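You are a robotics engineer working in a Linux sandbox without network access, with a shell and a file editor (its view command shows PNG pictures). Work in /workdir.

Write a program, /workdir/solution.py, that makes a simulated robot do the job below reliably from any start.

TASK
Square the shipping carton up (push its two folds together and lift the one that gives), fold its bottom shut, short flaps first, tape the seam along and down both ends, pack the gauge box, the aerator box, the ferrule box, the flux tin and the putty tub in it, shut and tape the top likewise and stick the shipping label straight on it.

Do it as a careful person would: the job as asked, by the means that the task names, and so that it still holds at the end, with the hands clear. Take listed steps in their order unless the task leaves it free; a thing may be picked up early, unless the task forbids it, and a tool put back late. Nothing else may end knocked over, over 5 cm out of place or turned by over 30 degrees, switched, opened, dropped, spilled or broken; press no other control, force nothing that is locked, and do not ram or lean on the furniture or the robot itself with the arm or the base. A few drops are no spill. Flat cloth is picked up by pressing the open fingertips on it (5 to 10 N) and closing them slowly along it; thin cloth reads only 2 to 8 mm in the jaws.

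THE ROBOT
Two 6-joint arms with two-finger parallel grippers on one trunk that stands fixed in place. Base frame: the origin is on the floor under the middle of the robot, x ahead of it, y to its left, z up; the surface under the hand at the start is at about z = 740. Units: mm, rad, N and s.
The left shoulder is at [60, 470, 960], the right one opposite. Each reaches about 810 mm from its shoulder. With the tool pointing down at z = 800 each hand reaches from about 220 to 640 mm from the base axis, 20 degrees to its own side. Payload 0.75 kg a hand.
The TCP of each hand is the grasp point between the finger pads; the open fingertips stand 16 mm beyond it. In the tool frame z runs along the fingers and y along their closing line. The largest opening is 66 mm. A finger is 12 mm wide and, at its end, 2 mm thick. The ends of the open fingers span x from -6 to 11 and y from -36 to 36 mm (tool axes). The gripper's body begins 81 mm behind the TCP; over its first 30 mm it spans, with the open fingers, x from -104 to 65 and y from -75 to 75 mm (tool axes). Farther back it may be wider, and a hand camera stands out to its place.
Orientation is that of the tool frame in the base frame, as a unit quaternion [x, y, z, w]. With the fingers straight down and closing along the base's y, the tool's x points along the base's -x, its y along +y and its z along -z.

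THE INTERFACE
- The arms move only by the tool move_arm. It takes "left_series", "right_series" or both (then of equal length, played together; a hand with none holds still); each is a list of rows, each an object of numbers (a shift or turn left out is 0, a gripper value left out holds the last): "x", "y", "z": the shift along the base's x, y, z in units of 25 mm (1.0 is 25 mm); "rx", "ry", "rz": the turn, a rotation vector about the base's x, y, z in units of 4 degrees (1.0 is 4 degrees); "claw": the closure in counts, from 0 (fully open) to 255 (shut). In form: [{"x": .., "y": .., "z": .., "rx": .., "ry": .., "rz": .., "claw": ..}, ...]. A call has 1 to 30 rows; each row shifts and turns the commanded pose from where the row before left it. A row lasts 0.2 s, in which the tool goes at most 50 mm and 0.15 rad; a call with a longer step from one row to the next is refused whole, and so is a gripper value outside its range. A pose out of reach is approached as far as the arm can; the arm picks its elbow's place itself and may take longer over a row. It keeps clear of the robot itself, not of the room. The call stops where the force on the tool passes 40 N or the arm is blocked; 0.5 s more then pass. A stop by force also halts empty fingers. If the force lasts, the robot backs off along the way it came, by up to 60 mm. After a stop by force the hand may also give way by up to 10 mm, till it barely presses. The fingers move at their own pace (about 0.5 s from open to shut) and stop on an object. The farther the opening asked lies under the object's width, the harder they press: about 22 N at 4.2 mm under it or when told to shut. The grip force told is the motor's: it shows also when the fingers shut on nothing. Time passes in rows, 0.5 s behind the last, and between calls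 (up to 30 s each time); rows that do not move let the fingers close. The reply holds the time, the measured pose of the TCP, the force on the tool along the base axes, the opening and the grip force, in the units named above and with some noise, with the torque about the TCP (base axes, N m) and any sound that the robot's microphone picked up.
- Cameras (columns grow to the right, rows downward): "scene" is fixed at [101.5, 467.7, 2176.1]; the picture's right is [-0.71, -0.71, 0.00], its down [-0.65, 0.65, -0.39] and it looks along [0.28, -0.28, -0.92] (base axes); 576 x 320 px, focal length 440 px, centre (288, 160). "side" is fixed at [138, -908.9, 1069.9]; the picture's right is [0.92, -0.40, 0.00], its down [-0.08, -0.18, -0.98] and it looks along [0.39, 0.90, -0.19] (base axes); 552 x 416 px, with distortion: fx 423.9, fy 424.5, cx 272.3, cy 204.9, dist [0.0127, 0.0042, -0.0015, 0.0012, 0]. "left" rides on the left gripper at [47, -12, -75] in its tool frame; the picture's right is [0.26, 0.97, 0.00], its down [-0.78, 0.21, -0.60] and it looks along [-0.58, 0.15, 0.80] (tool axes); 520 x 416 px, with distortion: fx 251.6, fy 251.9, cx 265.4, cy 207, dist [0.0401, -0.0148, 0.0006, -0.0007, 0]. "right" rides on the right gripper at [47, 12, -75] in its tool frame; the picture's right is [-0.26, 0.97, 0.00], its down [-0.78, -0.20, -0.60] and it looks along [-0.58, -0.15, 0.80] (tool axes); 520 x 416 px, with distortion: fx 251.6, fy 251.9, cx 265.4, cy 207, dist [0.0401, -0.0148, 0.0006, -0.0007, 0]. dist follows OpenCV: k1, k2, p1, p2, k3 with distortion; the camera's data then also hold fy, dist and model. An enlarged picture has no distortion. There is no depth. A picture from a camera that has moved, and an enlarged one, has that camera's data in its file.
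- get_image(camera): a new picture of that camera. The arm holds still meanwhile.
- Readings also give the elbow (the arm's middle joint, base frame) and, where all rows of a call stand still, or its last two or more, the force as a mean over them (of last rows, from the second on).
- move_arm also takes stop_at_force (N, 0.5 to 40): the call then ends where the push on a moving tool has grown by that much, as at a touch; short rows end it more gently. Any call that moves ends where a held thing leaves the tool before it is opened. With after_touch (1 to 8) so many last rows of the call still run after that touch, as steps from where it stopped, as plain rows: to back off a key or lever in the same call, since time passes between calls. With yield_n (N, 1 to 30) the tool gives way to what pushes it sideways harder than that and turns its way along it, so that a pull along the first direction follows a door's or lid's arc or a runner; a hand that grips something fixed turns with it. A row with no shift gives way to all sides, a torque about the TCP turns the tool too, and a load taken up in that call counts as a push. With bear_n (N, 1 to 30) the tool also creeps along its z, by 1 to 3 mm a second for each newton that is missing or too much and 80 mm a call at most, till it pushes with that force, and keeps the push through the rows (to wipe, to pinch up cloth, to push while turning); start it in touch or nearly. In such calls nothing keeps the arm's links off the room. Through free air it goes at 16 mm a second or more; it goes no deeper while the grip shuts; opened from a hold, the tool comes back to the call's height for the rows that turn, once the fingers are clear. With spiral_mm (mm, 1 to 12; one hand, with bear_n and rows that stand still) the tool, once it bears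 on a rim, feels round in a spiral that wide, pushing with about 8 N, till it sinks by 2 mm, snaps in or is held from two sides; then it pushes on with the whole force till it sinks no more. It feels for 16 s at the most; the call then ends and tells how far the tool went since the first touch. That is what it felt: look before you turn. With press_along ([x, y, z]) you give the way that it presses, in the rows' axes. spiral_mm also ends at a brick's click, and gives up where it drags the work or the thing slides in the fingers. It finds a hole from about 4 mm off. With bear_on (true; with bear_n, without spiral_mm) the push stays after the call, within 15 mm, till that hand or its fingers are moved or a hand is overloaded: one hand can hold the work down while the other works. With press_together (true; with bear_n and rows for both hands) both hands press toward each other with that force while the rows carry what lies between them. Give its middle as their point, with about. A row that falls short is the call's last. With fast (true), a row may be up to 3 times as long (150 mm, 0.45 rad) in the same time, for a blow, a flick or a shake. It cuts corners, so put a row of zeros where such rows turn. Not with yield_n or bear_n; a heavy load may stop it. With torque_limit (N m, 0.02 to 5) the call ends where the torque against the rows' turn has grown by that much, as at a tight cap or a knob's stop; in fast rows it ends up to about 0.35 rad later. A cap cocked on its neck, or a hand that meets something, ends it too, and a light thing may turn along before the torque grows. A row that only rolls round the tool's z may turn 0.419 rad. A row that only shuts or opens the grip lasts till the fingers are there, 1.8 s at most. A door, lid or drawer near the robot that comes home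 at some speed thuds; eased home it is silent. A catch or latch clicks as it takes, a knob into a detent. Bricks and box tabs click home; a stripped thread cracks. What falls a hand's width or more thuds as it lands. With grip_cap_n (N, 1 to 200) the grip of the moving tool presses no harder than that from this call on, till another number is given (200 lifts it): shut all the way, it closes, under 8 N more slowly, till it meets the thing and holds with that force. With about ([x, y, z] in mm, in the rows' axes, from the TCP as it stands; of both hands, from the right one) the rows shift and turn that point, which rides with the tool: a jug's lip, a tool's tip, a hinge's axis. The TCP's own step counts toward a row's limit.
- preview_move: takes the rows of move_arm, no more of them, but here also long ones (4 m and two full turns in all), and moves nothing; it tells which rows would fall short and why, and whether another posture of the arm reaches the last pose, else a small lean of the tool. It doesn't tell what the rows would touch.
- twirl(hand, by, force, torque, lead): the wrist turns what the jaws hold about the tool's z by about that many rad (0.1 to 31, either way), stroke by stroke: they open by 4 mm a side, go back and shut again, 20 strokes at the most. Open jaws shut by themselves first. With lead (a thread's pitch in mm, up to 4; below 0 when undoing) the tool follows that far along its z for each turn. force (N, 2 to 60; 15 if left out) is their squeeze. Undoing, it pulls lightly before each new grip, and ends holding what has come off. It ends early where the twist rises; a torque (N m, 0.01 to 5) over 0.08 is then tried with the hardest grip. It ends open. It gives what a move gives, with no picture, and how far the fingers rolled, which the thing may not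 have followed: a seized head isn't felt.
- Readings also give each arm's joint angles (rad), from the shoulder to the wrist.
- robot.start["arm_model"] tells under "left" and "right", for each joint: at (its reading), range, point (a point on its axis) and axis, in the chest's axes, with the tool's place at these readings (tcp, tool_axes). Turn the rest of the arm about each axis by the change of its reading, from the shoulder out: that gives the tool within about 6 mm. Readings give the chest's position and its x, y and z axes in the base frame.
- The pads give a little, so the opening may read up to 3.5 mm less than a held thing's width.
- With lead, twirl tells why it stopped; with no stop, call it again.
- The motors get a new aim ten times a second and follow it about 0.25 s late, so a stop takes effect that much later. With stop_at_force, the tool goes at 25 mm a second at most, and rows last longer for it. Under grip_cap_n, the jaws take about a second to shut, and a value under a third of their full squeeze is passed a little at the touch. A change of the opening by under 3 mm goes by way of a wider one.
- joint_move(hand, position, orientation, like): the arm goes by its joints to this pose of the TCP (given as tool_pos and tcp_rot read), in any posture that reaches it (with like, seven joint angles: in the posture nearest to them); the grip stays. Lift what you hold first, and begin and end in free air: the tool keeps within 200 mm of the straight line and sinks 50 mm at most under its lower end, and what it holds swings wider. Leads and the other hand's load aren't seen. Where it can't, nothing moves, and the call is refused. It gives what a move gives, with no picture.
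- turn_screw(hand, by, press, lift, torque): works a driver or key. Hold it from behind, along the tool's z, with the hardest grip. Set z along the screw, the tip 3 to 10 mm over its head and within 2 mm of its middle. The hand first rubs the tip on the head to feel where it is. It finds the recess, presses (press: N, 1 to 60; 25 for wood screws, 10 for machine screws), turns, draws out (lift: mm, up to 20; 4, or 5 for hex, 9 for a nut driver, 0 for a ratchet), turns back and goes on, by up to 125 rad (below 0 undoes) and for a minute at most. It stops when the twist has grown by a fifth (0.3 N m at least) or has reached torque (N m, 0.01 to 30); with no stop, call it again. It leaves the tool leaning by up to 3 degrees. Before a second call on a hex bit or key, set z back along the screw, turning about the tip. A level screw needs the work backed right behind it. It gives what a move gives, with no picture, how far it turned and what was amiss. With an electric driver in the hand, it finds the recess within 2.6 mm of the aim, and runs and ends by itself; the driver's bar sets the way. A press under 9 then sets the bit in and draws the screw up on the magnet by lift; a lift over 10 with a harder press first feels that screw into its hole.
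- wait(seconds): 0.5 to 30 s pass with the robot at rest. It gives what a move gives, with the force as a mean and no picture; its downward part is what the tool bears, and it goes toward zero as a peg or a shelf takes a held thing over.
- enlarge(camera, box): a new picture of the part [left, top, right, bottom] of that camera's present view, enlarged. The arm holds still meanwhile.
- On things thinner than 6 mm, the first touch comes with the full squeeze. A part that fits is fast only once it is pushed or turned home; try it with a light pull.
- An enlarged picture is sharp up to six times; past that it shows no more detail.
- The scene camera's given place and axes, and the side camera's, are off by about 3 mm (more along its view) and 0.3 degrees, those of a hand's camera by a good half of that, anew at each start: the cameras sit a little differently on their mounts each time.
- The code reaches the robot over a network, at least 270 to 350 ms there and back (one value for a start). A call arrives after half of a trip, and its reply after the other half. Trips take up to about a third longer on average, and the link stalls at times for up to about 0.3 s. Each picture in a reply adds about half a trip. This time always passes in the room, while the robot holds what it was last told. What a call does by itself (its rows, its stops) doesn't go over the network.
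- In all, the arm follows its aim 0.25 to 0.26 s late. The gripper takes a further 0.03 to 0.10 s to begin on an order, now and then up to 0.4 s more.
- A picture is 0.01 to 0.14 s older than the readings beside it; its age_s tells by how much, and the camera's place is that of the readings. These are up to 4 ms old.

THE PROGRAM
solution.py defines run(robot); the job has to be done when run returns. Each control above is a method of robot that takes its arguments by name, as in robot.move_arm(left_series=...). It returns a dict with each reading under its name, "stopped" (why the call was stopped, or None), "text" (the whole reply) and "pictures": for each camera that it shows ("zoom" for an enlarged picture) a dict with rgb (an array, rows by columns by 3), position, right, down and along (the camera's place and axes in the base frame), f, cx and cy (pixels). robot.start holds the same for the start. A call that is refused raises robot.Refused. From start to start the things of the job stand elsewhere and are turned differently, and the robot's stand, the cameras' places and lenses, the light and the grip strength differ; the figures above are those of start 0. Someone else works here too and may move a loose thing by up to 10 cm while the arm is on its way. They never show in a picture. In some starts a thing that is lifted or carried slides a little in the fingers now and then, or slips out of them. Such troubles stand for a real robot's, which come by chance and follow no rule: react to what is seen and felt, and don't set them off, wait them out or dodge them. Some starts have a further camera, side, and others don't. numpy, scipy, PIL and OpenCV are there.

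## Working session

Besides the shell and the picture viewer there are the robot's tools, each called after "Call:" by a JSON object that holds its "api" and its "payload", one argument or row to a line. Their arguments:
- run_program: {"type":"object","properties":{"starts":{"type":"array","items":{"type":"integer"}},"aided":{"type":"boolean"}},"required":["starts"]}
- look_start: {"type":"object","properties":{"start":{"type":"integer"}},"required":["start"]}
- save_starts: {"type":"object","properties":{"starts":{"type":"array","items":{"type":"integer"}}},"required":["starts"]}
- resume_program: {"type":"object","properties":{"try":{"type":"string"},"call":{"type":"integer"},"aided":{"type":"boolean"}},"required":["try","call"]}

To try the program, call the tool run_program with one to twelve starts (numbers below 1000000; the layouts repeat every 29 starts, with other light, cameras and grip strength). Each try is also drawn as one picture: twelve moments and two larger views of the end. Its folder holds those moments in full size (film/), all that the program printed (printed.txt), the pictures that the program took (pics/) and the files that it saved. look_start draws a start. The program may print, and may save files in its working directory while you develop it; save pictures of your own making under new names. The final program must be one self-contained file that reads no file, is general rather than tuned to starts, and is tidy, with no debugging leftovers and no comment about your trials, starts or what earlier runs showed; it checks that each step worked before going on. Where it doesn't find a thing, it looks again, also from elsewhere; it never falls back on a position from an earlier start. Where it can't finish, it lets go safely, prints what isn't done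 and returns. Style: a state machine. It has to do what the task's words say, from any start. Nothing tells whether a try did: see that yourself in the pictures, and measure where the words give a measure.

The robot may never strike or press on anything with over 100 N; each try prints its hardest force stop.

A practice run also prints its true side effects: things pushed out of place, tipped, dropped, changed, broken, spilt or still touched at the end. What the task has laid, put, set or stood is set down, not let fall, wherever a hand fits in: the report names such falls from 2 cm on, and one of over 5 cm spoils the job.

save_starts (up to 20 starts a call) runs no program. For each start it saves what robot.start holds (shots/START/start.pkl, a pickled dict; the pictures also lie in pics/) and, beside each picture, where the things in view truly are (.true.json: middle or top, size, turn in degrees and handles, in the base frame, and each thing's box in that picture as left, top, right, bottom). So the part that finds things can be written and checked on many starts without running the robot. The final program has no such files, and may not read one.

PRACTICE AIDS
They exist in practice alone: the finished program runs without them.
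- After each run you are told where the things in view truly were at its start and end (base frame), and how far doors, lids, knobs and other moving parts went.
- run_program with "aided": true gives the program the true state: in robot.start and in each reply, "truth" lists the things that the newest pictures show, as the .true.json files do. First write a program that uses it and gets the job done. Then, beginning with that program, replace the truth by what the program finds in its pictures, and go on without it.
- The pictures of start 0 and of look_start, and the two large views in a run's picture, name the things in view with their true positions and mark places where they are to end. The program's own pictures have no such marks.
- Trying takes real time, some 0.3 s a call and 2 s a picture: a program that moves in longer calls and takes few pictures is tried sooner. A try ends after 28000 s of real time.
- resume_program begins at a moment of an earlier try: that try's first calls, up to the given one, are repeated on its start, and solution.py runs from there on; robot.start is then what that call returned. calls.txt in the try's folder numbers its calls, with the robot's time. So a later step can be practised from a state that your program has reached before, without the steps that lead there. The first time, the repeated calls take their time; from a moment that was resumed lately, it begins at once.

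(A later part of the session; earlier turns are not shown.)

```bash
cd /workdir; cat fin/b_kin.py fin/d_things.py fin/e_sight.py
```

```text
# ---------------------------------------------------------------- the arm's shape and joints (rad)

UPPER, UPPER_BEND, FORE, HAND = 305.9, 0.1974, 300.0, 199.7
Q_MIN = vec(-3.054, -1.815, 0.035, -3.054, -1.833, -3.054)
Q_MAX = vec(3.054, 1.222, 3.107, 3.054, 2.199, 3.054)
TRUNK = upright((0, 0, 410), 0, (310, 1200, 820))
# Balls (x, y, z, radius) that fill a finger, from its pad outward, and the rest of the hand.
FINGER_BALLS = np.array([[2.5, 1, 10, 6], [1, 2, -12, 13], [0, 4, -46, 25]], float)
HAND_BALLS = np.array([[x, y, -85, 17] for x in (-14, 14) for y in (-58, -29, 0, 29, 58)]
                      + [[0, 0, -125, 35], [0, 0, -165, 35], [0, 0, -200, 42],
                         [-55, 0, -107, 27], [-86, 0, -107, 27], [47, 0, -78, 22]], float)


def shoulder(h):
    return vec(60, 470 * SIGN[h], 960)


def about_y(a):
    c, s = math.cos(a), math.sin(a)
    return np.array([[c, 0, s], [0, 1, 0], [-s, 0, c]])


def about_z(a):
    c, s = math.cos(a), math.sin(a)
    return np.array([[c, -s, 0], [s, c, 0], [0, 0, 1]])


def forward(h, q):
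    """The TCP, the tool's orientation, the joints' axes and a point on each of them."""
    m, s = -SIGN[h], shoulder(h)
    A = about_z(m * q[0])
    elbow = s + A @ about_y(q[1] + UPPER_BEND)[:, 2] * UPPER
    B = A @ about_y(q[1] + q[2])
    wrist = elbow + B[:, 2] * FORE
    C = B @ about_z(m * q[3])
    R = C @ about_y(q[4]) @ about_z(m * q[5])
    axes = np.array([m * Z, A[:, 1], A[:, 1], m * B[:, 2], C[:, 1], m * R[:, 2]])
    return wrist + R[:, 2] * HAND, R, axes, np.array([s, s, elbow, wrist, wrist, wrist])


def postures(h, pose):
    """The two sets of joint angles for a pose; the arm is stretched where the pose is too far."""
    m = -SIGN[h]
    w = pose.p - pose.R[:, 2] * HAND - shoulder(h)
    d = min(max(norm(w), 60), UPPER + FORE - 0.5)
    yaw, slope = math.atan2(w[1], w[0]), math.atan2(math.hypot(w[0], w[1]), w[2])
    upper = slope - math.acos((d * d + UPPER ** 2 - FORE ** 2) / (2 * d * UPPER))
    fore = slope + math.acos((d * d + FORE ** 2 - UPPER ** 2) / (2 * d * FORE))
    W = (about_z(yaw) @ about_y(fore)).T @ pose.R
    return [vec(m * yaw, upper - UPPER_BEND, fore - upper + UPPER_BEND, m * math.atan2(k * W[1, 2], k * W[0, 2]),
                k * math.acos(min(max(W[2, 2], -1), 1)), m * math.atan2(k * W[2, 1], -k * W[2, 0])) for k in (1, -1)]


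def posture_near(h, pose, q):
    return min((q + wrap(k - q, 2 * math.pi) for k in postures(h, pose)), key=lambda k: np.abs(k - q).sum())


def slack(q):
    """How far a posture is from the joints' ends, a stretched elbow and a straight wrist."""
    return min((q - Q_MIN).min(), (Q_MAX - q).min(), abs(q[4]) - 0.1, q[2] - 0.45)


def trace(h, poses, q):
    """The postures, from one near q on, that lead the hand through the poses."""
    found = [posture_near(h, poses[0], q)]
    for a, b in zip(poses, poses[1:]):
        n = 1 + int(max(norm(b.p - a.p) / 40, angle(a.R, b.R) / 10))
        for i in range(1, n + 1):
            found.append(posture_near(h, b if i == n else blend(a, b, i / n), found[-1]))
    return found


def between(a, b):
    """Postures in small steps from a to b, but for one long step in which the wrist passes through straight."""
    if a[4] * b[4] < 0:
        middle = a + (b - a) * a[4] / (a[4] - b[4])
        before, after = (np.r_[middle[:4], math.copysign(0.35, k[4]), middle[5]] for k in (a, b))
        return between(a, before) + [after] + between(after, b)
    n = math.ceil(max(np.abs(b - a)[:3].max() / 0.07, np.abs(b - a).max() / 0.1))
    return [a + (b - a) * i / n for i in range(1, n + 1)]


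def ease(way):
    """The least slack along a list of postures; below zero where the arm cannot follow it."""
    swing = np.abs(np.diff(way, axis=0)).max(initial=0)
    return min(min(map(slack, way)), 0.9 - swing)


def hand_balls(pose, gap, held=()):
    fingers = [(FINGER_BALLS + vec(0, gap / 2, 0, 0)) * vec(1, side, 1, 1) for side in (1, -1)]
    balls = np.vstack([*fingers, HAND_BALLS, *held])
    return np.column_stack([pose.p + balls[:, :3] @ pose.R.T, balls[:, 3]])


def arm_balls(h, q, gap, held=()):
    p, R, _, joints = forward(h, q)
    forearm = [[*(joints[2] * t + joints[3] * (1 - t)), 38] for t in (0.2, 0.4, 0.6, 0.8, 1.0)]
    return np.vstack([hand_balls(Pose(p, R), gap, held), forearm])


def clearance(balls, boxes, others=None):
    """The least distance of balls from boxes and from other balls."""
    least = min([(distance(balls[:, :3], box) - balls[:, 3]).min() for box in boxes], default=1000.0)
    if others is not None:
        apart = np.linalg.norm(balls[:, None, :3] - others[:, :3], axis=2) - balls[:, 3:] - others[:, 3]
        least = min(least, apart.min())
    return least


# ---------------------------------------------------------------- the things of the job

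LONG, SHORT, FLAP, BOARD = 240.0, 170.0, 85.0, 3.5   # the carton's inner length and width, a flap's depth
LONG_WALL, SHORT_WALL = 101.0, 94.0                  # the walls' heights
END, SIDE = (LONG + BOARD) / 2, (SHORT + BOARD) / 2  # from the carton's middle to the hinges of its flaps
RIM_ON_FLAPS, RIM_ON_BOTTOM = TABLE + FLAP + LONG_WALL, TABLE + BOARD / 2 + LONG_WALL
LABEL, FEEDER = vec(114, 76, 0.4), vec(120, 118, 75)
SIGNBOARD = vec(150, 420, 265)
ROLL, ROLLER = vec(131.5, 26, 0), vec(235, -33.5, 0)   # from the middle of the gun's handle, which points along x
HANDLE = np.vstack([vec(8, 0, 0) + CUBE * (63, *half) for half in ((11, 12), (7, 16))])
GUN_LEVEL = TABLE + 29
# Balls that fill the gun, from its roller.
GUN_BALLS = np.array([[0, 0, w, 13] for w in (-16, 0, 16)] + [[-30, 15, w, 18] for w in (-12, 12)]
                     + [[-105 + 28 * cos(a), 59.5 + 28 * sin(a), 0, 28] for a in range(0, 360, 45)]
                     + [[s, 33.5, 0, 16] for s in range(-290, -160, 30)], float)
CIRCLE = np.array([[cos(a), sin(a), z] for a in range(0, 360, 12) for z in (-1, 1)])

Item = namedtuple('Item', 'colour size round')
ITEMS = {'gauge box': Item('green', vec(78, 54, 36), False), 'aerator box': Item('blue', vec(60, 45, 30), False),
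         'ferrule box': Item('purple', vec(70, 40, 28), False), 'flux tin': Item('red', vec(54, 54, 24), True),
         'putty tub': Item('yellow', vec(54, 54, 38), True)}


class Frame:
    """A place with a heading: u runs along it, v to the left of it."""

    def __init__(self, origin, yaw):
        self.origin, self.yaw = np.asarray(origin, float), float(yaw)
        self.u, self.v = heading(yaw), heading(yaw + 90)

    def at(self, i, j, z=0.0):
        return self.origin + i * self.u + j * self.v + z * Z

    def of(self, p):
        return (p - self.origin) @ rot(Z, self.yaw)

    def toward(self, other, t):
        return Frame(self.origin + t * (other.origin - self.origin), self.yaw + t * wrap(other.yaw - self.yaw))

    def apart(self, other, lever=120):
        """By how much a point at the lever's end differs between two frames."""
        return norm((self.origin - other.origin)[:2]) + lever * abs(math.radians(wrap(self.yaw - other.yaw)))

    def box(self, centre, size):
        return upright(self.at(*centre), self.yaw, size)


# A shape turns numbers (x, y, heading, ...) into convex parts, each given by its corners.

def carton_parts(centre, a, w, t, skew, upper, lower):
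    """Long walls along a and facing w, the short ones at the skew to them; t points to the upper flaps."""
    b, n = a * cos(skew) + w * sin(skew), w * cos(skew) - a * sin(skew)
    walls = [(-LONG / 2 * a, b, n, SHORT, SHORT_WALL), (LONG / 2 * a, b, -n, SHORT, SHORT_WALL),
             (-SHORT / 2 * b, a, -w, LONG, LONG_WALL), (SHORT / 2 * b, a, w, LONG, LONG_WALL)]
    parts = []
    for (middle, along, out, length, height), *bends in zip(walls, upper, lower):
        middle = centre + middle + BOARD / 2 * out
        parts.append(middle + CUBE @ [along * length / 2, out * BOARD / 2, t * height / 2])
        for way, bend in zip((t, -t), bends):
            d, m = way * cos(bend) - out * sin(bend), out * cos(bend) + way * sin(bend)
            parts.append(middle + way * height / 2 + d * FLAP / 2
                         + CUBE @ [along * (length / 2 - BOARD), d * FLAP / 2, m * BOARD / 2])
    return parts


def lying_carton(x):
    """x: the middle of the wall that it lies on, its heading, and how far it is opened."""
    at = Frame(level(x, TABLE + BOARD), x[2])
    return carton_parts(at.at(SHORT / 2 * cos(x[3]), 0, SHORT / 2 * sin(x[3])), at.u, Z, at.v, x[3], [0] * 4, [0] * 4)


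def standing_carton(rim):
    """x: its middle, its heading, its skew, and the bends of the upper flaps at -u, +u, -v and +v."""
    lower = [0 if rim == RIM_ON_FLAPS else 90] * 4
    return lambda x: carton_parts(level(x, rim - LONG_WALL / 2), heading(x[2]), heading(x[2] + 90), Z, x[3], x[4:], lower)


def solid(size, foot=TABLE, corners_of=CUBE):
    return lambda x: [level(x, foot + size[2] / 2) + (corners_of * size / 2) @ rot(Z, x[2]).T]


def gun_parts(handle, R):
    return [handle + HANDLE @ R.T, handle + (ROLL + CIRCLE * (53.5, 53.5, 24)) @ R.T]


def lying_gun(x):
    return gun_parts(level(x, GUN_LEVEL), rot(Z, x[2]))


def gun_bulk(x):
    return lying_gun(x) + [corners(Frame(level(x, GUN_LEVEL), x[2]).box((200, -15, 0), (100, 70, 58)))]


def feeder(x):
    return [corners(Frame(level(x, TABLE), x[2]).box((26, 0, FEEDER[2] / 2), FEEDER)), *solid(LABEL, TABLE + FEEDER[2])(x)]


def signboard(x):
    """x: the middle of its foot and the way that it leans."""
    at = Frame(level(x, TABLE), x[2])
    return [np.array([at.at(k * SIGNBOARD[0], j * SIGNBOARD[1], k * SIGNBOARD[2]) for k in (0, 1) for j in (-0.5, 0.5)])]

# ---------------------------------------------------------------- finding shapes in pictures

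# Hue and its leeway, and the saturations between which a pixel comes to count, all against the table's grey.
COLOURS = {'brown': (63, 24, 0.12, 0.38), 'orange': (64, 12, 0.56, 0.72), 'red': (32, 14, 0.25, 0.6),
           'yellow': (78, 11, 0.5, 0.8), 'green': (162, 35, 0.12, 0.32), 'blue': (-115, 30, 0.16, 0.4),
           'purple': (-28, 30, 0.12, 0.3)}
UNSEEN = 0.35   # what a hidden pixel counts for in a search

Edges = namedtuple('Edges', 'a b t normal pixel')   # at t between two corners, the outline crosses this pixel
Fit = namedtuple('Fit', 'x match seen')             # the share of the visible outline that is met, the visible share


def ramp(value, low, high):
    return np.clip((value - low) / (high - low), 0, 1)


def tint(rgb):
    logs = np.log(rgb.astype(np.float32) + 6)
    return np.stack([logs[..., 0] - logs[..., 1], (logs[..., 0] + logs[..., 1]) / 2 - logs[..., 2]], -1)


class Picture:
    """A pinhole picture; the columns of its camera's R are right, down and along."""

    def __init__(self, data):
        self.rgb = np.ascontiguousarray(data['rgb'])
        left, _, right = np.linalg.svd(np.column_stack([data['right'], data['down'], data['along']]))
        self.camera = self.reported = Pose(np.array(data['position'], float), left @ right)
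        self.f, self.centre = float(data['f']), vec(data['cx'], data['cy']) - 0.5
        self.size = np.array(self.rgb.shape[1::-1])

    def pixel(self, points, camera=None):
        camera = camera or self.camera
        q = (points - camera.p) @ camera.R
        return q[..., :2] / np.maximum(q[..., 2:], 10) * self.f + self.centre

    def shows(self, pixels):
        return ((pixels >= 0) & (pixels <= self.size - 1)).all(-1)

    def scale(self, points):
        """Pixels to the millimetre at these points."""
        return self.f / np.maximum((points - self.camera.p) @ self.camera.R[:, 2], 30)

    def sample(self, image, pixels, outside=0.0):
        return cv2.remap(image, pixels.astype(np.float32), None, cv2.INTER_LINEAR, borderValue=outside)

    def table(self, middle, reach):
        """The colours of the table, or of what hides it, round a point."""
        steps = np.linspace(-reach, reach, 40)
        pixels = self.pixel(np.stack(np.meshgrid(middle[0] + steps, middle[1] + steps, [TABLE]), -1)[:, :, 0])
        return self.sample(self.rgb, pixels)[self.shows(pixels)]

    def grey(self, middle, reach):
        """The table's tint: the commonest among the lighter pixels that are not brown."""
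        colours = self.table(middle, reach)
        tints = tint(colours[colours.min(1) > 45])
        grey = np.median(tints[tints[:, 1] < np.percentile(tints[:, 1], 40)], 0)
        for _ in range(5):
            off = np.linalg.norm(tints - grey, axis=1)
            grey = tints[off <= max(0.06, off.min())].mean(0)
        return grey

    def lightness(self, grey, middle, reach, usual):
        """The table's lightness round a point."""
        colours = self.table(middle, reach)
        plain = colours[(np.linalg.norm(tint(colours) - grey, axis=1) < 0.15) & (colours.min(1) > 35)]
        return float(np.percentile(plain.mean(1), 60)) if len(plain) > 40 else usual

    def develop(self, grey, lightness):
        """Works out hue, saturation and lightness against the table's."""
        smooth = cv2.GaussianBlur(self.rgb.astype(np.float32), (0, 0), 0.7)
        a, b = np.moveaxis(tint(smooth) - grey.astype(np.float32), -1, 0)
        self.hue, self.saturation, self.light = np.degrees(np.arctan2(b, a)), np.hypot(a, b), smooth.mean(2) / lightness
        self.dark = ((self.light < 0.56) & (self.saturation < 0.3) | (self.light < 0.17)).astype(np.float32)
        return self

    def share(self, *colours):
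        """For each pixel, how far it is of one of the colours."""
        shares = []
        for colour in colours:
            if colour == 'white':
                shares.append(ramp(self.light, 1.2, 1.45) * ramp(self.saturation, 0.3, 0.2))
            else:
                hue, leeway, low, high = COLOURS[colour]
                shares.append(ramp(self.saturation, low, high) * ramp(self.light, 0.1, 0.2)
                              * ramp(np.abs(wrap(self.hue - hue)), 1.3 * leeway, 0.7 * leeway))
        return np.minimum(sum(shares), 1).astype(np.float32)

    def cover(self, parts):
        return fill([self.pixel(part) for part in parts], self.size)


def fill(polygons, size):
    image = np.zeros(size[::-1], np.float32)
    for points in polygons:
        cv2.fillConvexPoly(image, cv2.convexHull(np.clip(points * 16, -1e6, 1e6).round().astype(np.int32)), 1, shift=4)
    return image


def search(picture, share, shape, x, reach, turns, cell):
    """The place and heading near x where the shape covers most of the colour and has least of it round about."""
    eye = picture.camera.p
    height = np.vstack(shape(x))[:, 2].mean()
    shadows = [[(eye[:2] - x[:2] + (part - eye)[:, :2] * (height - eye[2]) / (part[:, 2:] - eye[2])) / cell
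                for part in shape(x + turn * np.eye(len(x))[2])] for turn in turns]
    n, m = int(np.abs(np.vstack(sum(shadows, []))).max()) + 7, (np.ones(2) * reach / cell).astype(int)
    spans = [x[i] + cell * np.arange(-n - m[i], n + m[i] + 1) for i in (0, 1)]
    pixels = picture.pixel(np.stack(np.meshgrid(*spans, [height]), -1)[:, :, 0])
    plan, sure = picture.sample(np.maximum(share, UNSEEN * picture.dark), pixels, UNSEEN), picture.sample(share, pixels)
    best = None
    for turn, shadow in zip(turns, shadows):
        inside = fill([part + n for part in shadow], (2 * n + 1, 2 * n + 1))
        around = cv2.dilate(inside, np.ones((11, 11))) - inside
        marks = cv2.matchTemplate(plan, inside / inside.sum() - around / around.sum(), cv2.TM_CCORR)
        covered = cv2.matchTemplate(sure, inside / inside.sum(), cv2.TM_CCORR)
        marks = np.minimum(marks, 2 * covered)
        j, i = np.unravel_index(marks.argmax(), marks.shape)
        if best is None or marks[j, i] > best[0]:
            best = marks[j, i], x + np.r_[cell * (i - m[0]), cell * (j - m[1]), turn, np.zeros(len(x) - 3)]
    return best


def outline(picture, share, parts, reach):
    """Where the colour ends within reach of the parts' outline; how many points of it are in sight, and of how many."""
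    points = np.vstack(parts)
    pixels, scale = picture.pixel(points), float(np.median(picture.scale(points)))
    found, first = [], 0
    for part in parts:
        hull = first + cv2.convexHull(pixels[first:first + len(part)].astype(np.float32), returnPoints=False)[:, 0]
        for a, b in zip(hull, np.roll(hull, -1)):
            n = math.ceil(norm(points[a] - points[b]) / 4 - 0.3)
            found += [(a, b, (i + 0.5) / n) for i in range(n)]
        first += len(part)
    a, b, t = np.array(found).T
    a, b, t = a.astype(int), b.astype(int), t[:, None]
    middle, along = picture.pixel(points[a] * (1 - t) + points[b] * t), pixels[b] - pixels[a]
    normal = along[:, ::-1] * (1, -1) / (np.linalg.norm(along, axis=1, keepdims=True) + 1e-9)
    width, span = max(2, round(2 * scale)), max(2, round(reach * scale))
    free = picture.sample(picture.cover(parts), middle[:, None] + normal[:, None] * vec(2, 2 + width)[:, None]).max(1) < 0.2
    if not free.any():
        return Edges(a[free], b[free], t[free], normal[free], middle[free]), 0, 1
    a, b, t, middle, normal = a[free], b[free], t[free], middle[free], normal[free]
    lines = middle[:, None] + normal[:, None] * (np.arange(-span - width, span + width) + 0.5)[:, None]
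    sums, dark = (np.pad(np.cumsum(values, 1), ((0, 0), (1, 0))) / width for values in
                  (picture.sample(share, lines), np.maximum(picture.sample(picture.dark, lines), ~picture.shows(lines))))
    inner, outer = sums[:, width:-width] - sums[:, :-2 * width], sums[:, 2 * width:] - sums[:, width:-width]
    hidden = dark[:, 2 * width:] - dark[:, width:-width] > 0.4
    steps = np.where(hidden, 0, inner - outer)
    rows, k = np.arange(len(a)), (steps - 0.25 * np.abs(np.linspace(-1, 1, 2 * span + 1))).argmax(1)
    good = steps[rows, k] > 0.5
    offset = k - span + (inner + outer - 1)[rows, k] * width * 0.5
    edges = Edges(*(value[good] for value in (a, b, t, normal, middle + normal * offset[:, None])))
    return edges, int((good | ~hidden[:, span]).sum()), len(a)


def misfit(picture, edges, parts, camera=None):
    """By how many millimetres the parts' outline is off the edges."""
    points = np.vstack(parts)
    points = points[edges.a] * (1 - edges.t) + points[edges.b] * edges.t
    return ((picture.pixel(points, camera) - edges.pixel) * edges.normal).sum(1) / picture.scale(points)


def solve(errors, x, expected, spread, tolerance, rounds=3):
    """Robust least squares, with each number believed to lie within its spread of the expected value."""
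    for _ in range(rounds):
        error = errors(x)
        slopes = np.column_stack([errors(x + step) - error for step in np.diag(spread / 100)]) * 100
        weighted = slopes.T * (0.3 / (1 + (error / tolerance) ** 2))
        x = x - spread * np.linalg.solve(weighted @ slopes + np.eye(len(x)), weighted @ error + (x - expected) / spread)
    return x


def fit(picture, share, shape, x, spread, reaches=(10, 6, 4, 3), expected=None):
    """Draws a shape onto the edges of its colour."""
    expected, spread = x if expected is None else expected, np.array(spread, float)
    for reach in reaches:
        edges, visible, whole = outline(picture, share, shape(x), reach)
        if len(edges.a) < 6:
            return Fit(x, 0.0, 0.0)
        x = solve(lambda k: misfit(picture, edges, shape(k)), x, expected, spread, reach / 3)
    leeway = 1.5 + 0.5 / float(picture.scale(shape(x)[0][0]))
    return Fit(x, float((np.abs(misfit(picture, edges, shape(x))) < leeway).sum()) / visible, visible / whole)
```

```bash
cd /workdir; cat fin/f_eye.py fin/y_job.py
```

```text
# ---------------------------------------------------------------- looking for things

SCENE = 'scene'
CAMERA = vec(47, 0, -75)   # a hand's camera, in the tool's axes
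RESTS = (vec(215, 400, 1000), vec(200, 190, 960))
LOOKOUTS = [vec(x, y, TABLE) for x in (400, 620) for y in (-450, -150, 150, 400)]


def remounted(camera, by):
    return Pose(camera.p + camera.R @ by[:3], camera.R @ spin(np.radians(by[3:])))


class Thing:
    """What a thing looks like, and the numbers of its shape: as last seen, or as expected till it is found."""

    def __init__(self, name, colours, shape, x, spread, turns, bulk=None):
        self.name, self.colours, self.turns, self.found = name, colours, turns, False
        self.become(shape, x, spread, bulk)

    def become(self, shape, x, spread, bulk=None, others=()):
        """others: what else the numbers after its place and heading may be."""
        self.shape, self.x, self.spread, self.bulk, self.others = shape, np.array(x, float), spread, bulk or shape, others

    def frame(self, z=TABLE):
        return Frame(level(self.x, z), self.x[2])

    def points(self):
        return np.vstack(self.shape(self.x))

    def paint(self, picture):
        """The picture as it is to be read for this thing, and how far each pixel may belong to it."""
        share, scale = picture.share(*self.colours), min(float(picture.scale(self.points().mean(0))), 2.5)
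        disc = lambda radius: cv2.getStructuringElement(cv2.MORPH_ELLIPSE, (2 * math.ceil(radius * scale) + 1,) * 2)
        if self.name not in ('carton', 'gun'):   # there is print on it
            near = cv2.dilate(cv2.morphologyEx(share, cv2.MORPH_OPEN, disc(1)), disc(30))
            share = np.minimum(share + near * picture.share('white' if self.name in ITEMS else 'brown'), 1)
            share = cv2.morphologyEx(share, cv2.MORPH_CLOSE, disc(5 if self.name == 'signboard' else 2.5))
        if self.name == 'label':   # what is dark round it is its feeder, not an arm
            picture = copy.copy(picture)
            picture.dark = 0 * picture.dark
        return picture, share


class Eye:
    """Finds things. All places are as the scene camera has them; the arms are calibrated to agree."""

    def __init__(self, rig):
        self.rig = rig
        self.lens = {name: Picture(data) for name, data in rig.robot.start['pictures'].items()}
        self.table = {}   # its tint and lightness in each camera
        self.gauge(SCENE, self.lens[SCENE], vec(480, 0), 300)
        self.mount = {h: np.zeros(6) for h in SIDES}   # how a hand's camera sits off its given place
        tool = rig.arm[RIGHT].reading
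        self.seat = Pose((self.lens[RIGHT].reported.p - tool.p) @ tool.R, tool.R.T @ self.lens[RIGHT].reported.R)
        self.things = {thing.name: thing for thing in (
            Thing('carton', ('brown',), lying_carton, (450, 0, -90, 2), (20, 20, 5, 0.1), range(-45, 46, 5)),
            Thing('signboard', ('white',), signboard, (700, 0, 0), (30, 30, 8), range(-32, 33, 8)),
            Thing('gun', ('orange', 'red'), lying_gun, (400, -450, 0), (20, 20, 8), range(-180, 180, 10), gun_bulk),
            Thing('label', ('white',), solid(LABEL, TABLE + FEEDER[2]), (650, -380, 0), (20, 20, 8), range(-56, 57, 8), feeder),
            *(Thing(name, (item.colour,), solid(item.size, TABLE, CIRCLE if item.round else CUBE), (480, 230, 0),
                    (10, 10, 0.01 if item.round else 8), [0] if item.round else range(0, 180, 10))
              for name, item in ITEMS.items()))}

    def gauge(self, camera, picture, middle, reach):
        grey = picture.grey(middle, reach)
        self.table[camera] = grey, picture.lightness(grey, middle, reach, 105.0)

    def camera(self, h, picture, error=None, mount=None):
        """Where a hand's camera truly was."""
        return remounted(self.rig.arm[h].correct(picture.reported, picture.joints, error),
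                         self.mount[h] if mount is None else mount)

    def look(self, camera, points, margin):
        """A new picture; that of the scene camera is enlarged round the points."""
        lens = self.lens[camera]
        low, high = np.zeros(2), lens.size
        if camera == SCENE:
            pixels = lens.pixel(np.vstack([points + margin * heading(a) for a in range(0, 360, 45)]))
            low = np.clip(pixels.min(0), 0, lens.size - 60)
            high = np.clip(pixels.max(0), low + 60, lens.size)
        box = [int(k) for k in (*low, *high)]
        picture = Picture(self.rig.call('enlarge', camera=camera, box=box)['pictures']['zoom'])
        middle, reach = points.mean(0), max(np.ptp(points, axis=0).max() / 2 + margin, 150)
        if camera in SIDES:
            picture.joints = self.rig.arm[camera].joints
            picture.camera = self.camera(camera, picture)
        if camera not in self.table:
            self.gauge(camera, picture, middle, reach)
        grey, usual = self.table[camera]
        return picture.develop(grey, min(max(picture.lightness(grey, middle, reach, usual), 0.7 * usual), 1.15 * usual))

    def match(self, picture, thing, reach, turns):
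        """The best fit of a thing within reach of its last place, if it is a good one."""
        (picture, share), size = thing.paint(picture), np.ptp(thing.points(), axis=0).max()
        for name in ('signboard', 'gun'):
            if name != thing.name and thing.name != 'carton' and self.things[name].found:
                share = share * (1 - picture.cover(self.things[name].shape(self.things[name].x)))
        cell, best = 3 if size < 150 else 5, Fit(thing.x, 0.0, 0.0)
        for rest in (thing.x[3:], *thing.others):
            mark, x = search(picture, share, thing.shape, np.r_[thing.x[:3], rest], reach, turns, cell)
            found = fit(picture, share, thing.shape, x, thing.spread, (2.5 * cell, 6, 4, 3))
            if mark > 0.3 and found.seen > 0.5 and found.match > best.match:
                best = found
            if best.match > 0.85:
                break
        return best if best.match > (0.42 if thing.name in ITEMS else 0.6) else None

    def spot(self, name, picture, reach, anew=False):
        """Tells whether a picture shows the thing, and takes down where."""
        thing = self.things[name]
        anew = anew or not thing.found or len(thing.turns) == 1
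        found = self.match(picture, thing, reach, thing.turns if anew else range(-24, 25, 4))
        if found:
            thing.x, thing.found = found.x, True
            self.enter_up(name)
        return bool(found)

    def enter_up(self, name):
        thing = self.things[name]
        self.rig.room[name] = [bounds(part) for part in thing.bulk(thing.x)]

    def glance(self, name, camera, reach, anew=False):
        return self.spot(name, self.look(camera, self.things[name].points(), reach + 20), reach, anew)

    def find(self, name):
        """Looks for a thing: in the scene, again with the arms out of the way, and then from the hands."""
        thing, rig = self.things[name], self.rig
        if thing.found and self.glance(name, SCENE, 40):
            return thing.frame()
        free = [h for h in SIDES if not rig.arm[h].held]
        for rest in RESTS:
            self.rest(*free, where=rest)
            if self.glance(name, SCENE, 130 if thing.found and rest is RESTS[0] else 380, True):
                return thing.frame()
        for target in [thing.points().mean(0)] * thing.found + sorted(LOOKOUTS, key=lambda p: norm(p[:2] - thing.x[:2])):
            for h in free:
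                views = self.views(h, target) if target[1] * SIGN[h] > -200 else []
                if views:
                    rig.travel(h, min(views, key=lambda q: np.abs(q - rig.arm[h].q).sum()))
                    rig.settle(h, rounds=1, within=0)
                    thing.x[:2] = target[:2]
                    seen = self.glance(name, h, 200, True)
                    self.rest(h)
                    if seen:
                        return thing.frame()
                    break
        raise Trouble(f'the {name} is nowhere to be seen')

    def confirm(self, name='carton'):
        """Looks again, with the hands over it, whether a thing has been moved meanwhile."""
        thing = self.things[name]
        x, before = thing.x, thing.frame()
        if self.glance(name, SCENE, 120) and thing.frame().apart(before) > 14:
            raise Trouble(f'the {name} is no longer where it was')
        thing.x = x
        self.enter_up(name)

    def peer(self, h, target, facing):
        """A picture of a point of a wall from a hand's camera, or None if the arm has no view of it."""
        rig = self.rig
        views = self.views(h, target, 230, (40, 52), bearing(-facing) + vec(0, 25, -25))
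        if not views:
            return None
        rig.travel(h, min(views, key=lambda q: np.abs(q - rig.arm[h].q).sum()), OPEN)
        rig.wait(0.5)
        return self.look(h, target[None], 100)

    def rest(self, *hands, where=RESTS[0]):
        """Takes hands out of the scene camera's view of the table."""
        for h in hands:
            p = where * vec(1, SIGN[h], 1)
            if norm(self.rig.arm[h].goal.p - p) > 20:
                self.rig.enter(h, *([Pose(p, aim(-Z, x=side * Y))] for side in (1, -1)))

    def views(self, h, target, away=330, tilts=(12, 28, 42), azimuths=range(0, 360, 45)):
        """Postures in which a hand's camera sees a point from above it."""
        found, boxes, other = [], self.rig.obstacles(), self.rig.arm[OTHER[h]].balls()
        for tilt, azimuth, roll in itertools.product(tilts, azimuths, range(0, 360, 60)):
            way = heading(azimuth) * sin(tilt) - Z * cos(tilt)
            pose = touch(target - away * way, aim(way, x=heading(roll)) @ rot(Y, 22), CAMERA)
            found += [q for q in postures(h, pose)[:1] if slack(q) > 0.2 and clearance(arm_balls(h, q, OPEN), boxes, other) > away / 7]
        return found

    def calibrate(self, h):
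        """Finds how far an arm's readings are off, from varied views of the flat carton and of what lies beside it."""
        rig, carton = self.rig, self.things['carton']
        before = self.find('carton')
        beside = [thing.points().mean(0) for thing in self.things.values()
                  if thing.found and thing.name in (ITEMS if h == LEFT else ('gun', 'label'))]
        chosen, pictures = [], []
        for target, count in ((carton.points().mean(0), 5), (np.mean(beside or [carton.points().mean(0)], 0), 3)):
            views = np.array(self.views(h, target))
            for _ in range(count):
                apart = [np.linalg.norm(views - q, axis=1) for q, _ in chosen or [(rig.arm[h].q, None)]]
                chosen.append((views[np.min(apart, 0).argmax()], count == 5))
        while chosen:
            chosen.sort(key=lambda view: -np.abs(view[0] - rig.arm[h].q).max())
            q, centred = chosen.pop()
            rig.travel(h, q, OPEN)
            rig.wait(0.5)
            pictures.append((self.look(h, carton.points(), 100), centred))
        self.rest(h)
        if self.find('carton').apart(before) > 5:
            raise Trouble('the carton was moved during the calibration')
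        self.adjust(h, pictures)

    def adjust(self, h, pictures):
        """Fits the errors of an arm and of its camera so that the pictures show the things where they are."""
        carton, arm = self.things['carton'], self.rig.arm[h]
        things = [thing for thing in self.things.values() if thing.found and thing.name != 'signboard']
        shapes = {thing: thing.shape(thing.x) for thing in things}
        painted = {(p, thing): thing.paint(p) for p, _ in pictures for thing in things
                   if thing is carton or p.shows(p.pixel(thing.points().mean(0)))}
        edges = {}
        for p in (p for p, centred in pictures if centred):
            x = search(*painted[p, carton], carton.shape, carton.x, 70, range(-12, 13, 3), 5)[1]
            x = fit(*painted[p, carton], carton.shape, x, carton.spread, (16, 12)).x
            edges[p, carton] = outline(*painted[p, carton], carton.shape(x), 14)[0]

        def errors(k):
            cameras = {p: self.camera(h, p, k[:9], k[9:15]) for p, _ in pictures}
            shapes[carton] = carton.shape(carton.x + vec(0, 0, k[15], 0))
            return np.concatenate([misfit(p, found, shapes[thing], cameras[p]) for (p, thing), found in edges.items()]) / 2

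        spread = vec(*[2.5] * 6, 8, 8, 4, *[1.5] * 3, *[0.2] * 3, 0.4)
        e = solve(errors, 0 * spread, 0 * spread, spread, 15, 4)
        for reach in (12, 8, 6, 4, 3):
            for (p, thing), (shown, share) in painted.items():
                p.camera = shown.camera = self.camera(h, p, e[:9], e[9:15])
                if (p, thing) in edges or reach < 10:
                    edges[p, thing] = outline(shown, share, shapes[thing], reach)[0]
            e = solve(errors, e, 0 * e, spread, reach / 6)
        if len(errors(e)) < 500 or np.median(np.abs(errors(e))) > 0.6:
            raise Trouble(f'the views from the {h} hand do not agree')
        arm.recalibrate(e[:9])
        self.mount[h] = e[9:15]

    def held_gun(self, axes, grip):
        """The roller's place and the gun's axes in the right tool's, if it was gripped with these axes at this point."""
        picture = self.look(RIGHT, np.array([level(self.rig.arm[RIGHT].goal.p, TABLE)]), 200)
        picture.camera = remounted(self.seat, self.mount[RIGHT])
        shares, spread = (picture.share('red'), picture.share('orange')), vec(8, 1, 5, 1.5, 8, 1.5)

        def seat(x):
            R = axes @ spin(np.radians(x[3:]))
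            return R @ (x[:3] - grip), R

        fits = []
        for droop in (2, 12, 22, 32):
            x = expected = vec(0, 0, 0, 0, droop, 0)
            for reach in (10, 8, 6, 4, 3, 2):
                edges = [outline(picture, share, [part], reach)[0] for share, part in zip(shares, gun_parts(*seat(x)))]
                errors = lambda k: np.concatenate([misfit(picture, found, [part])
                                                   for found, part in zip(edges, gun_parts(*seat(k)))])
                x = solve(errors, x, expected, spread, reach / 4)
            fits.append((np.clip(1 - np.abs(errors(x)), 0, 1).sum(), x))
        mark, x = max(fits, key=lambda found: found[0])
        if mark < 20:
            raise Trouble('the tape gun is not to be seen in the fingers')
        handle, R = seat(x)
        return handle + R @ ROLLER, R


# ---------------------------------------------------------------- the job

class Job:
    """Each state looks at how things stand, does its part and names the next state."""

    STEPS = ('squaring the carton up', 'folding its bottom', 'taping its bottom', 'packing the five items',
             'folding its top', 'taping its top', 'sticking the label on')
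    VISITS = {'clear': 10, 'square': 9, 'pack': 20, 'fold': 7, 'take_gun': 10, 'tape': 8, 'stow_gun': 10, 'inspect': 8}

    def __init__(self, robot):
        self.rig = rig = Rig(robot)
        self.eye = eye = Eye(rig)
        self.carton = eye.things['carton']
        self.packing, self.squaring, self.folding = Packing(rig, eye), Squaring(rig, eye), Folding(rig, eye)
        self.carrying, self.taping, self.labelling = Carrying(rig, eye), Taping(rig, eye), Labelling(rig, eye)
        self.rim, self.calibrated = RIM_ON_FLAPS, set()
        self.done, self.strokes = set(), 0

    def locate(self, over=0.0):
        """The middle of the standing carton's rim, seen with the free hands out of the way."""
        self.eye.rest(*(h for h in SIDES if not self.rig.arm[h].held))
        self.eye.find('carton')
        return self.carton.frame(self.rim + over)

    def tick(self, bottom, top=None):
        self.done.add(self.STEPS[bottom if top is None or self.rim == RIM_ON_FLAPS else top])

    def survey(self):
        rig, eye = self.rig, self.eye
        rig.room['unseen'] = [upright((600, 0, TABLE), 0, (700, 1300, 200))]
        eye.rest(*SIDES)
        del rig.room['unseen']
        for names, middle, reach in ((('signboard', 'gun', 'carton', 'label'), (500, 0), 700), (ITEMS, (480, 200), 330)):
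            picture = eye.look(SCENE, np.array([[*middle, TABLE]]), reach)
            for name in names:
                eye.spot(name, picture, 330)
        for name, thing in eye.things.items():
            if thing.found:
                eye.glance(name, SCENE, 30)
        return 'calibrate'

    def calibrate(self):
        for h in SIDES:
            if h not in self.calibrated:
                self.eye.calibrate(h)
                self.calibrated.add(h)
        for name, thing in self.eye.things.items():
            if not thing.found:
                self.eye.find(name)
        return 'clear'

    def clear(self):
        self.eye.find('carton')
        self.packing.clear(self.squaring.lane())
        return 'slide'

    def slide(self):
        self.eye.rest(*SIDES)
        at, site = self.eye.find('carton'), self.squaring.site()
        if site.apart(at) < 5:
            return 'square'
        self.squaring.slide(site)
        return 'slide'

    def square(self):
        self.eye.find('carton')
        if self.carton.x[3] < 15:
            self.squaring.open()
        elif self.carton.x[3] < 80:
            self.squaring.bend()
        else:
            return 'stand'
        return 'square'

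    def stand(self):
        if self.carton.shape is lying_carton:
            self.eye.find('carton')
            self.squaring.stand()
        return 'place'

    def place(self):
        try:
            at = self.locate()
        except Trouble:
            self.squaring.expect(STANDING_PLACE, 88)
            return 'square'
        if at.apart(FOLDING_PLACE) < 25:
            self.tick(0)
            return 'fold'
        self.squaring.place()
        return 'place'

    def fold(self):
        top = self.locate()
        if top.apart(FOLDING_PLACE) > 45:
            return 'place' if self.rim == RIM_ON_FLAPS else 'carry'
        if self.folding.begun or self.carton.x[6:].max() > 3:
            self.folding.splay(top, 30 + 1.5 * min(max(*self.carton.x[6:], 0), 30))
            top = self.locate()
        (self.folding.bottom if self.rim == RIM_ON_FLAPS else self.folding.top)(top)
        self.tick(1, 4)
        self.strokes = 0
        return 'take_gun'

    def take_gun(self):
        if not self.taping.has_gun():
            self.eye.rest(*SIDES)
            self.taping.take()
        return 'tape'

    def tape(self):
        if not self.taping.has_gun():
            return 'take_gun'
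        top = self.locate(BOARD / 2)
        self.taping.measure()
        self.taping.hold(top)
        self.strokes += 1
        self.taping.stroke(top)
        return 'stow_gun'

    def stow_gun(self):
        if not self.taping.has_gun():
            self.taping.take()
        self.taping.put_back()
        return 'inspect'

    def inspect(self):
        self.carton.x[4:], self.carton.others = 90, ((self.carton.x[3], 80, 85, 54, 54),)
        share, ends = self.taping.inspect(self.locate(BOARD / 2))
        if share > 0.85 and min(ends, default=50) > 22:
            self.tick(2, 5)
        elif self.strokes < 3:
            return 'take_gun'
        return 'turn' if self.rim == RIM_ON_FLAPS else 'take_label'

    def turn(self):
        if self.rim == RIM_ON_FLAPS:
            self.locate()
            self.carrying.turn_over()
            self.rim = RIM_ON_BOTTOM
        return 'splay'

    def splay(self):
        top = self.locate()
        if top.apart(PACKING_PLACE) > 45:
            self.carrying.carry(PACKING_PLACE, self.rim - 40)
        elif self.carton.x[6:].max() > -40:
            self.folding.splay(top, 98)
        else:
            return 'pack'
        return 'splay'

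    def pack(self):
        left = [name for name in SLOTS if name not in self.packing.packed]
        if not left:
            self.tick(3)
            return 'carry'
        self.packing.pack(left[0])
        return 'pack'

    def carry(self):
        if self.locate().apart(FOLDING_PLACE) < 30:
            return 'fold'
        self.carrying.carry(FOLDING_PLACE, self.rim - 40)
        return 'carry'

    def take_label(self):
        if not self.rig.arm[RIGHT].held:
            self.labelling.take(self.locate(BOARD / 2))
        return 'lay_label'

    def lay_label(self):
        if self.rig.arm[RIGHT].held:
            self.labelling.lay(self.locate(BOARD / 2))
        return 'rub_label'

    def rub_label(self):
        self.labelling.rub(self.carton.frame(self.rim + BOARD / 2))
        askew = self.labelling.askew(self.locate(BOARD / 2))
        if askew is not None and abs(askew) < 8:
            self.tick(6)
        return None

    def attempt(self, action):
        """What an action gives; or, where it runs into trouble, that trouble."""
        try:
            return action()
        except (Trouble, self.rig.robot.Refused) as trouble:
            return Trouble(trouble)

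    def withdraw(self):
        """Sets down whatever the hands still hold and takes them clear."""
        self.attempt(self.packing.empty_hands)
        if self.taping.has_gun():
            self.attempt(self.taping.put_back)
        elif self.rig.arm[RIGHT].held and RIGHT not in self.packing.holding:
            self.attempt(self.labelling.put_back)
        self.attempt(lambda: self.eye.rest(*SIDES))

    def run(self, state='survey'):
        visits = Counter()
        while state and visits[state] < self.VISITS.get(state, 6):
            visits[state] += 1
            outcome = self.attempt(getattr(self, state))
            if isinstance(outcome, Trouble):
                print(f'{state}: {outcome}')
                self.taping.has_gun(), [self.packing.has(h) for h in SIDES]
                self.attempt(self.rig.back_off)
            else:
                state = outcome
        self.withdraw()
        for step in self.STEPS:
            if step not in self.done:
                print('Not done:', step)
```

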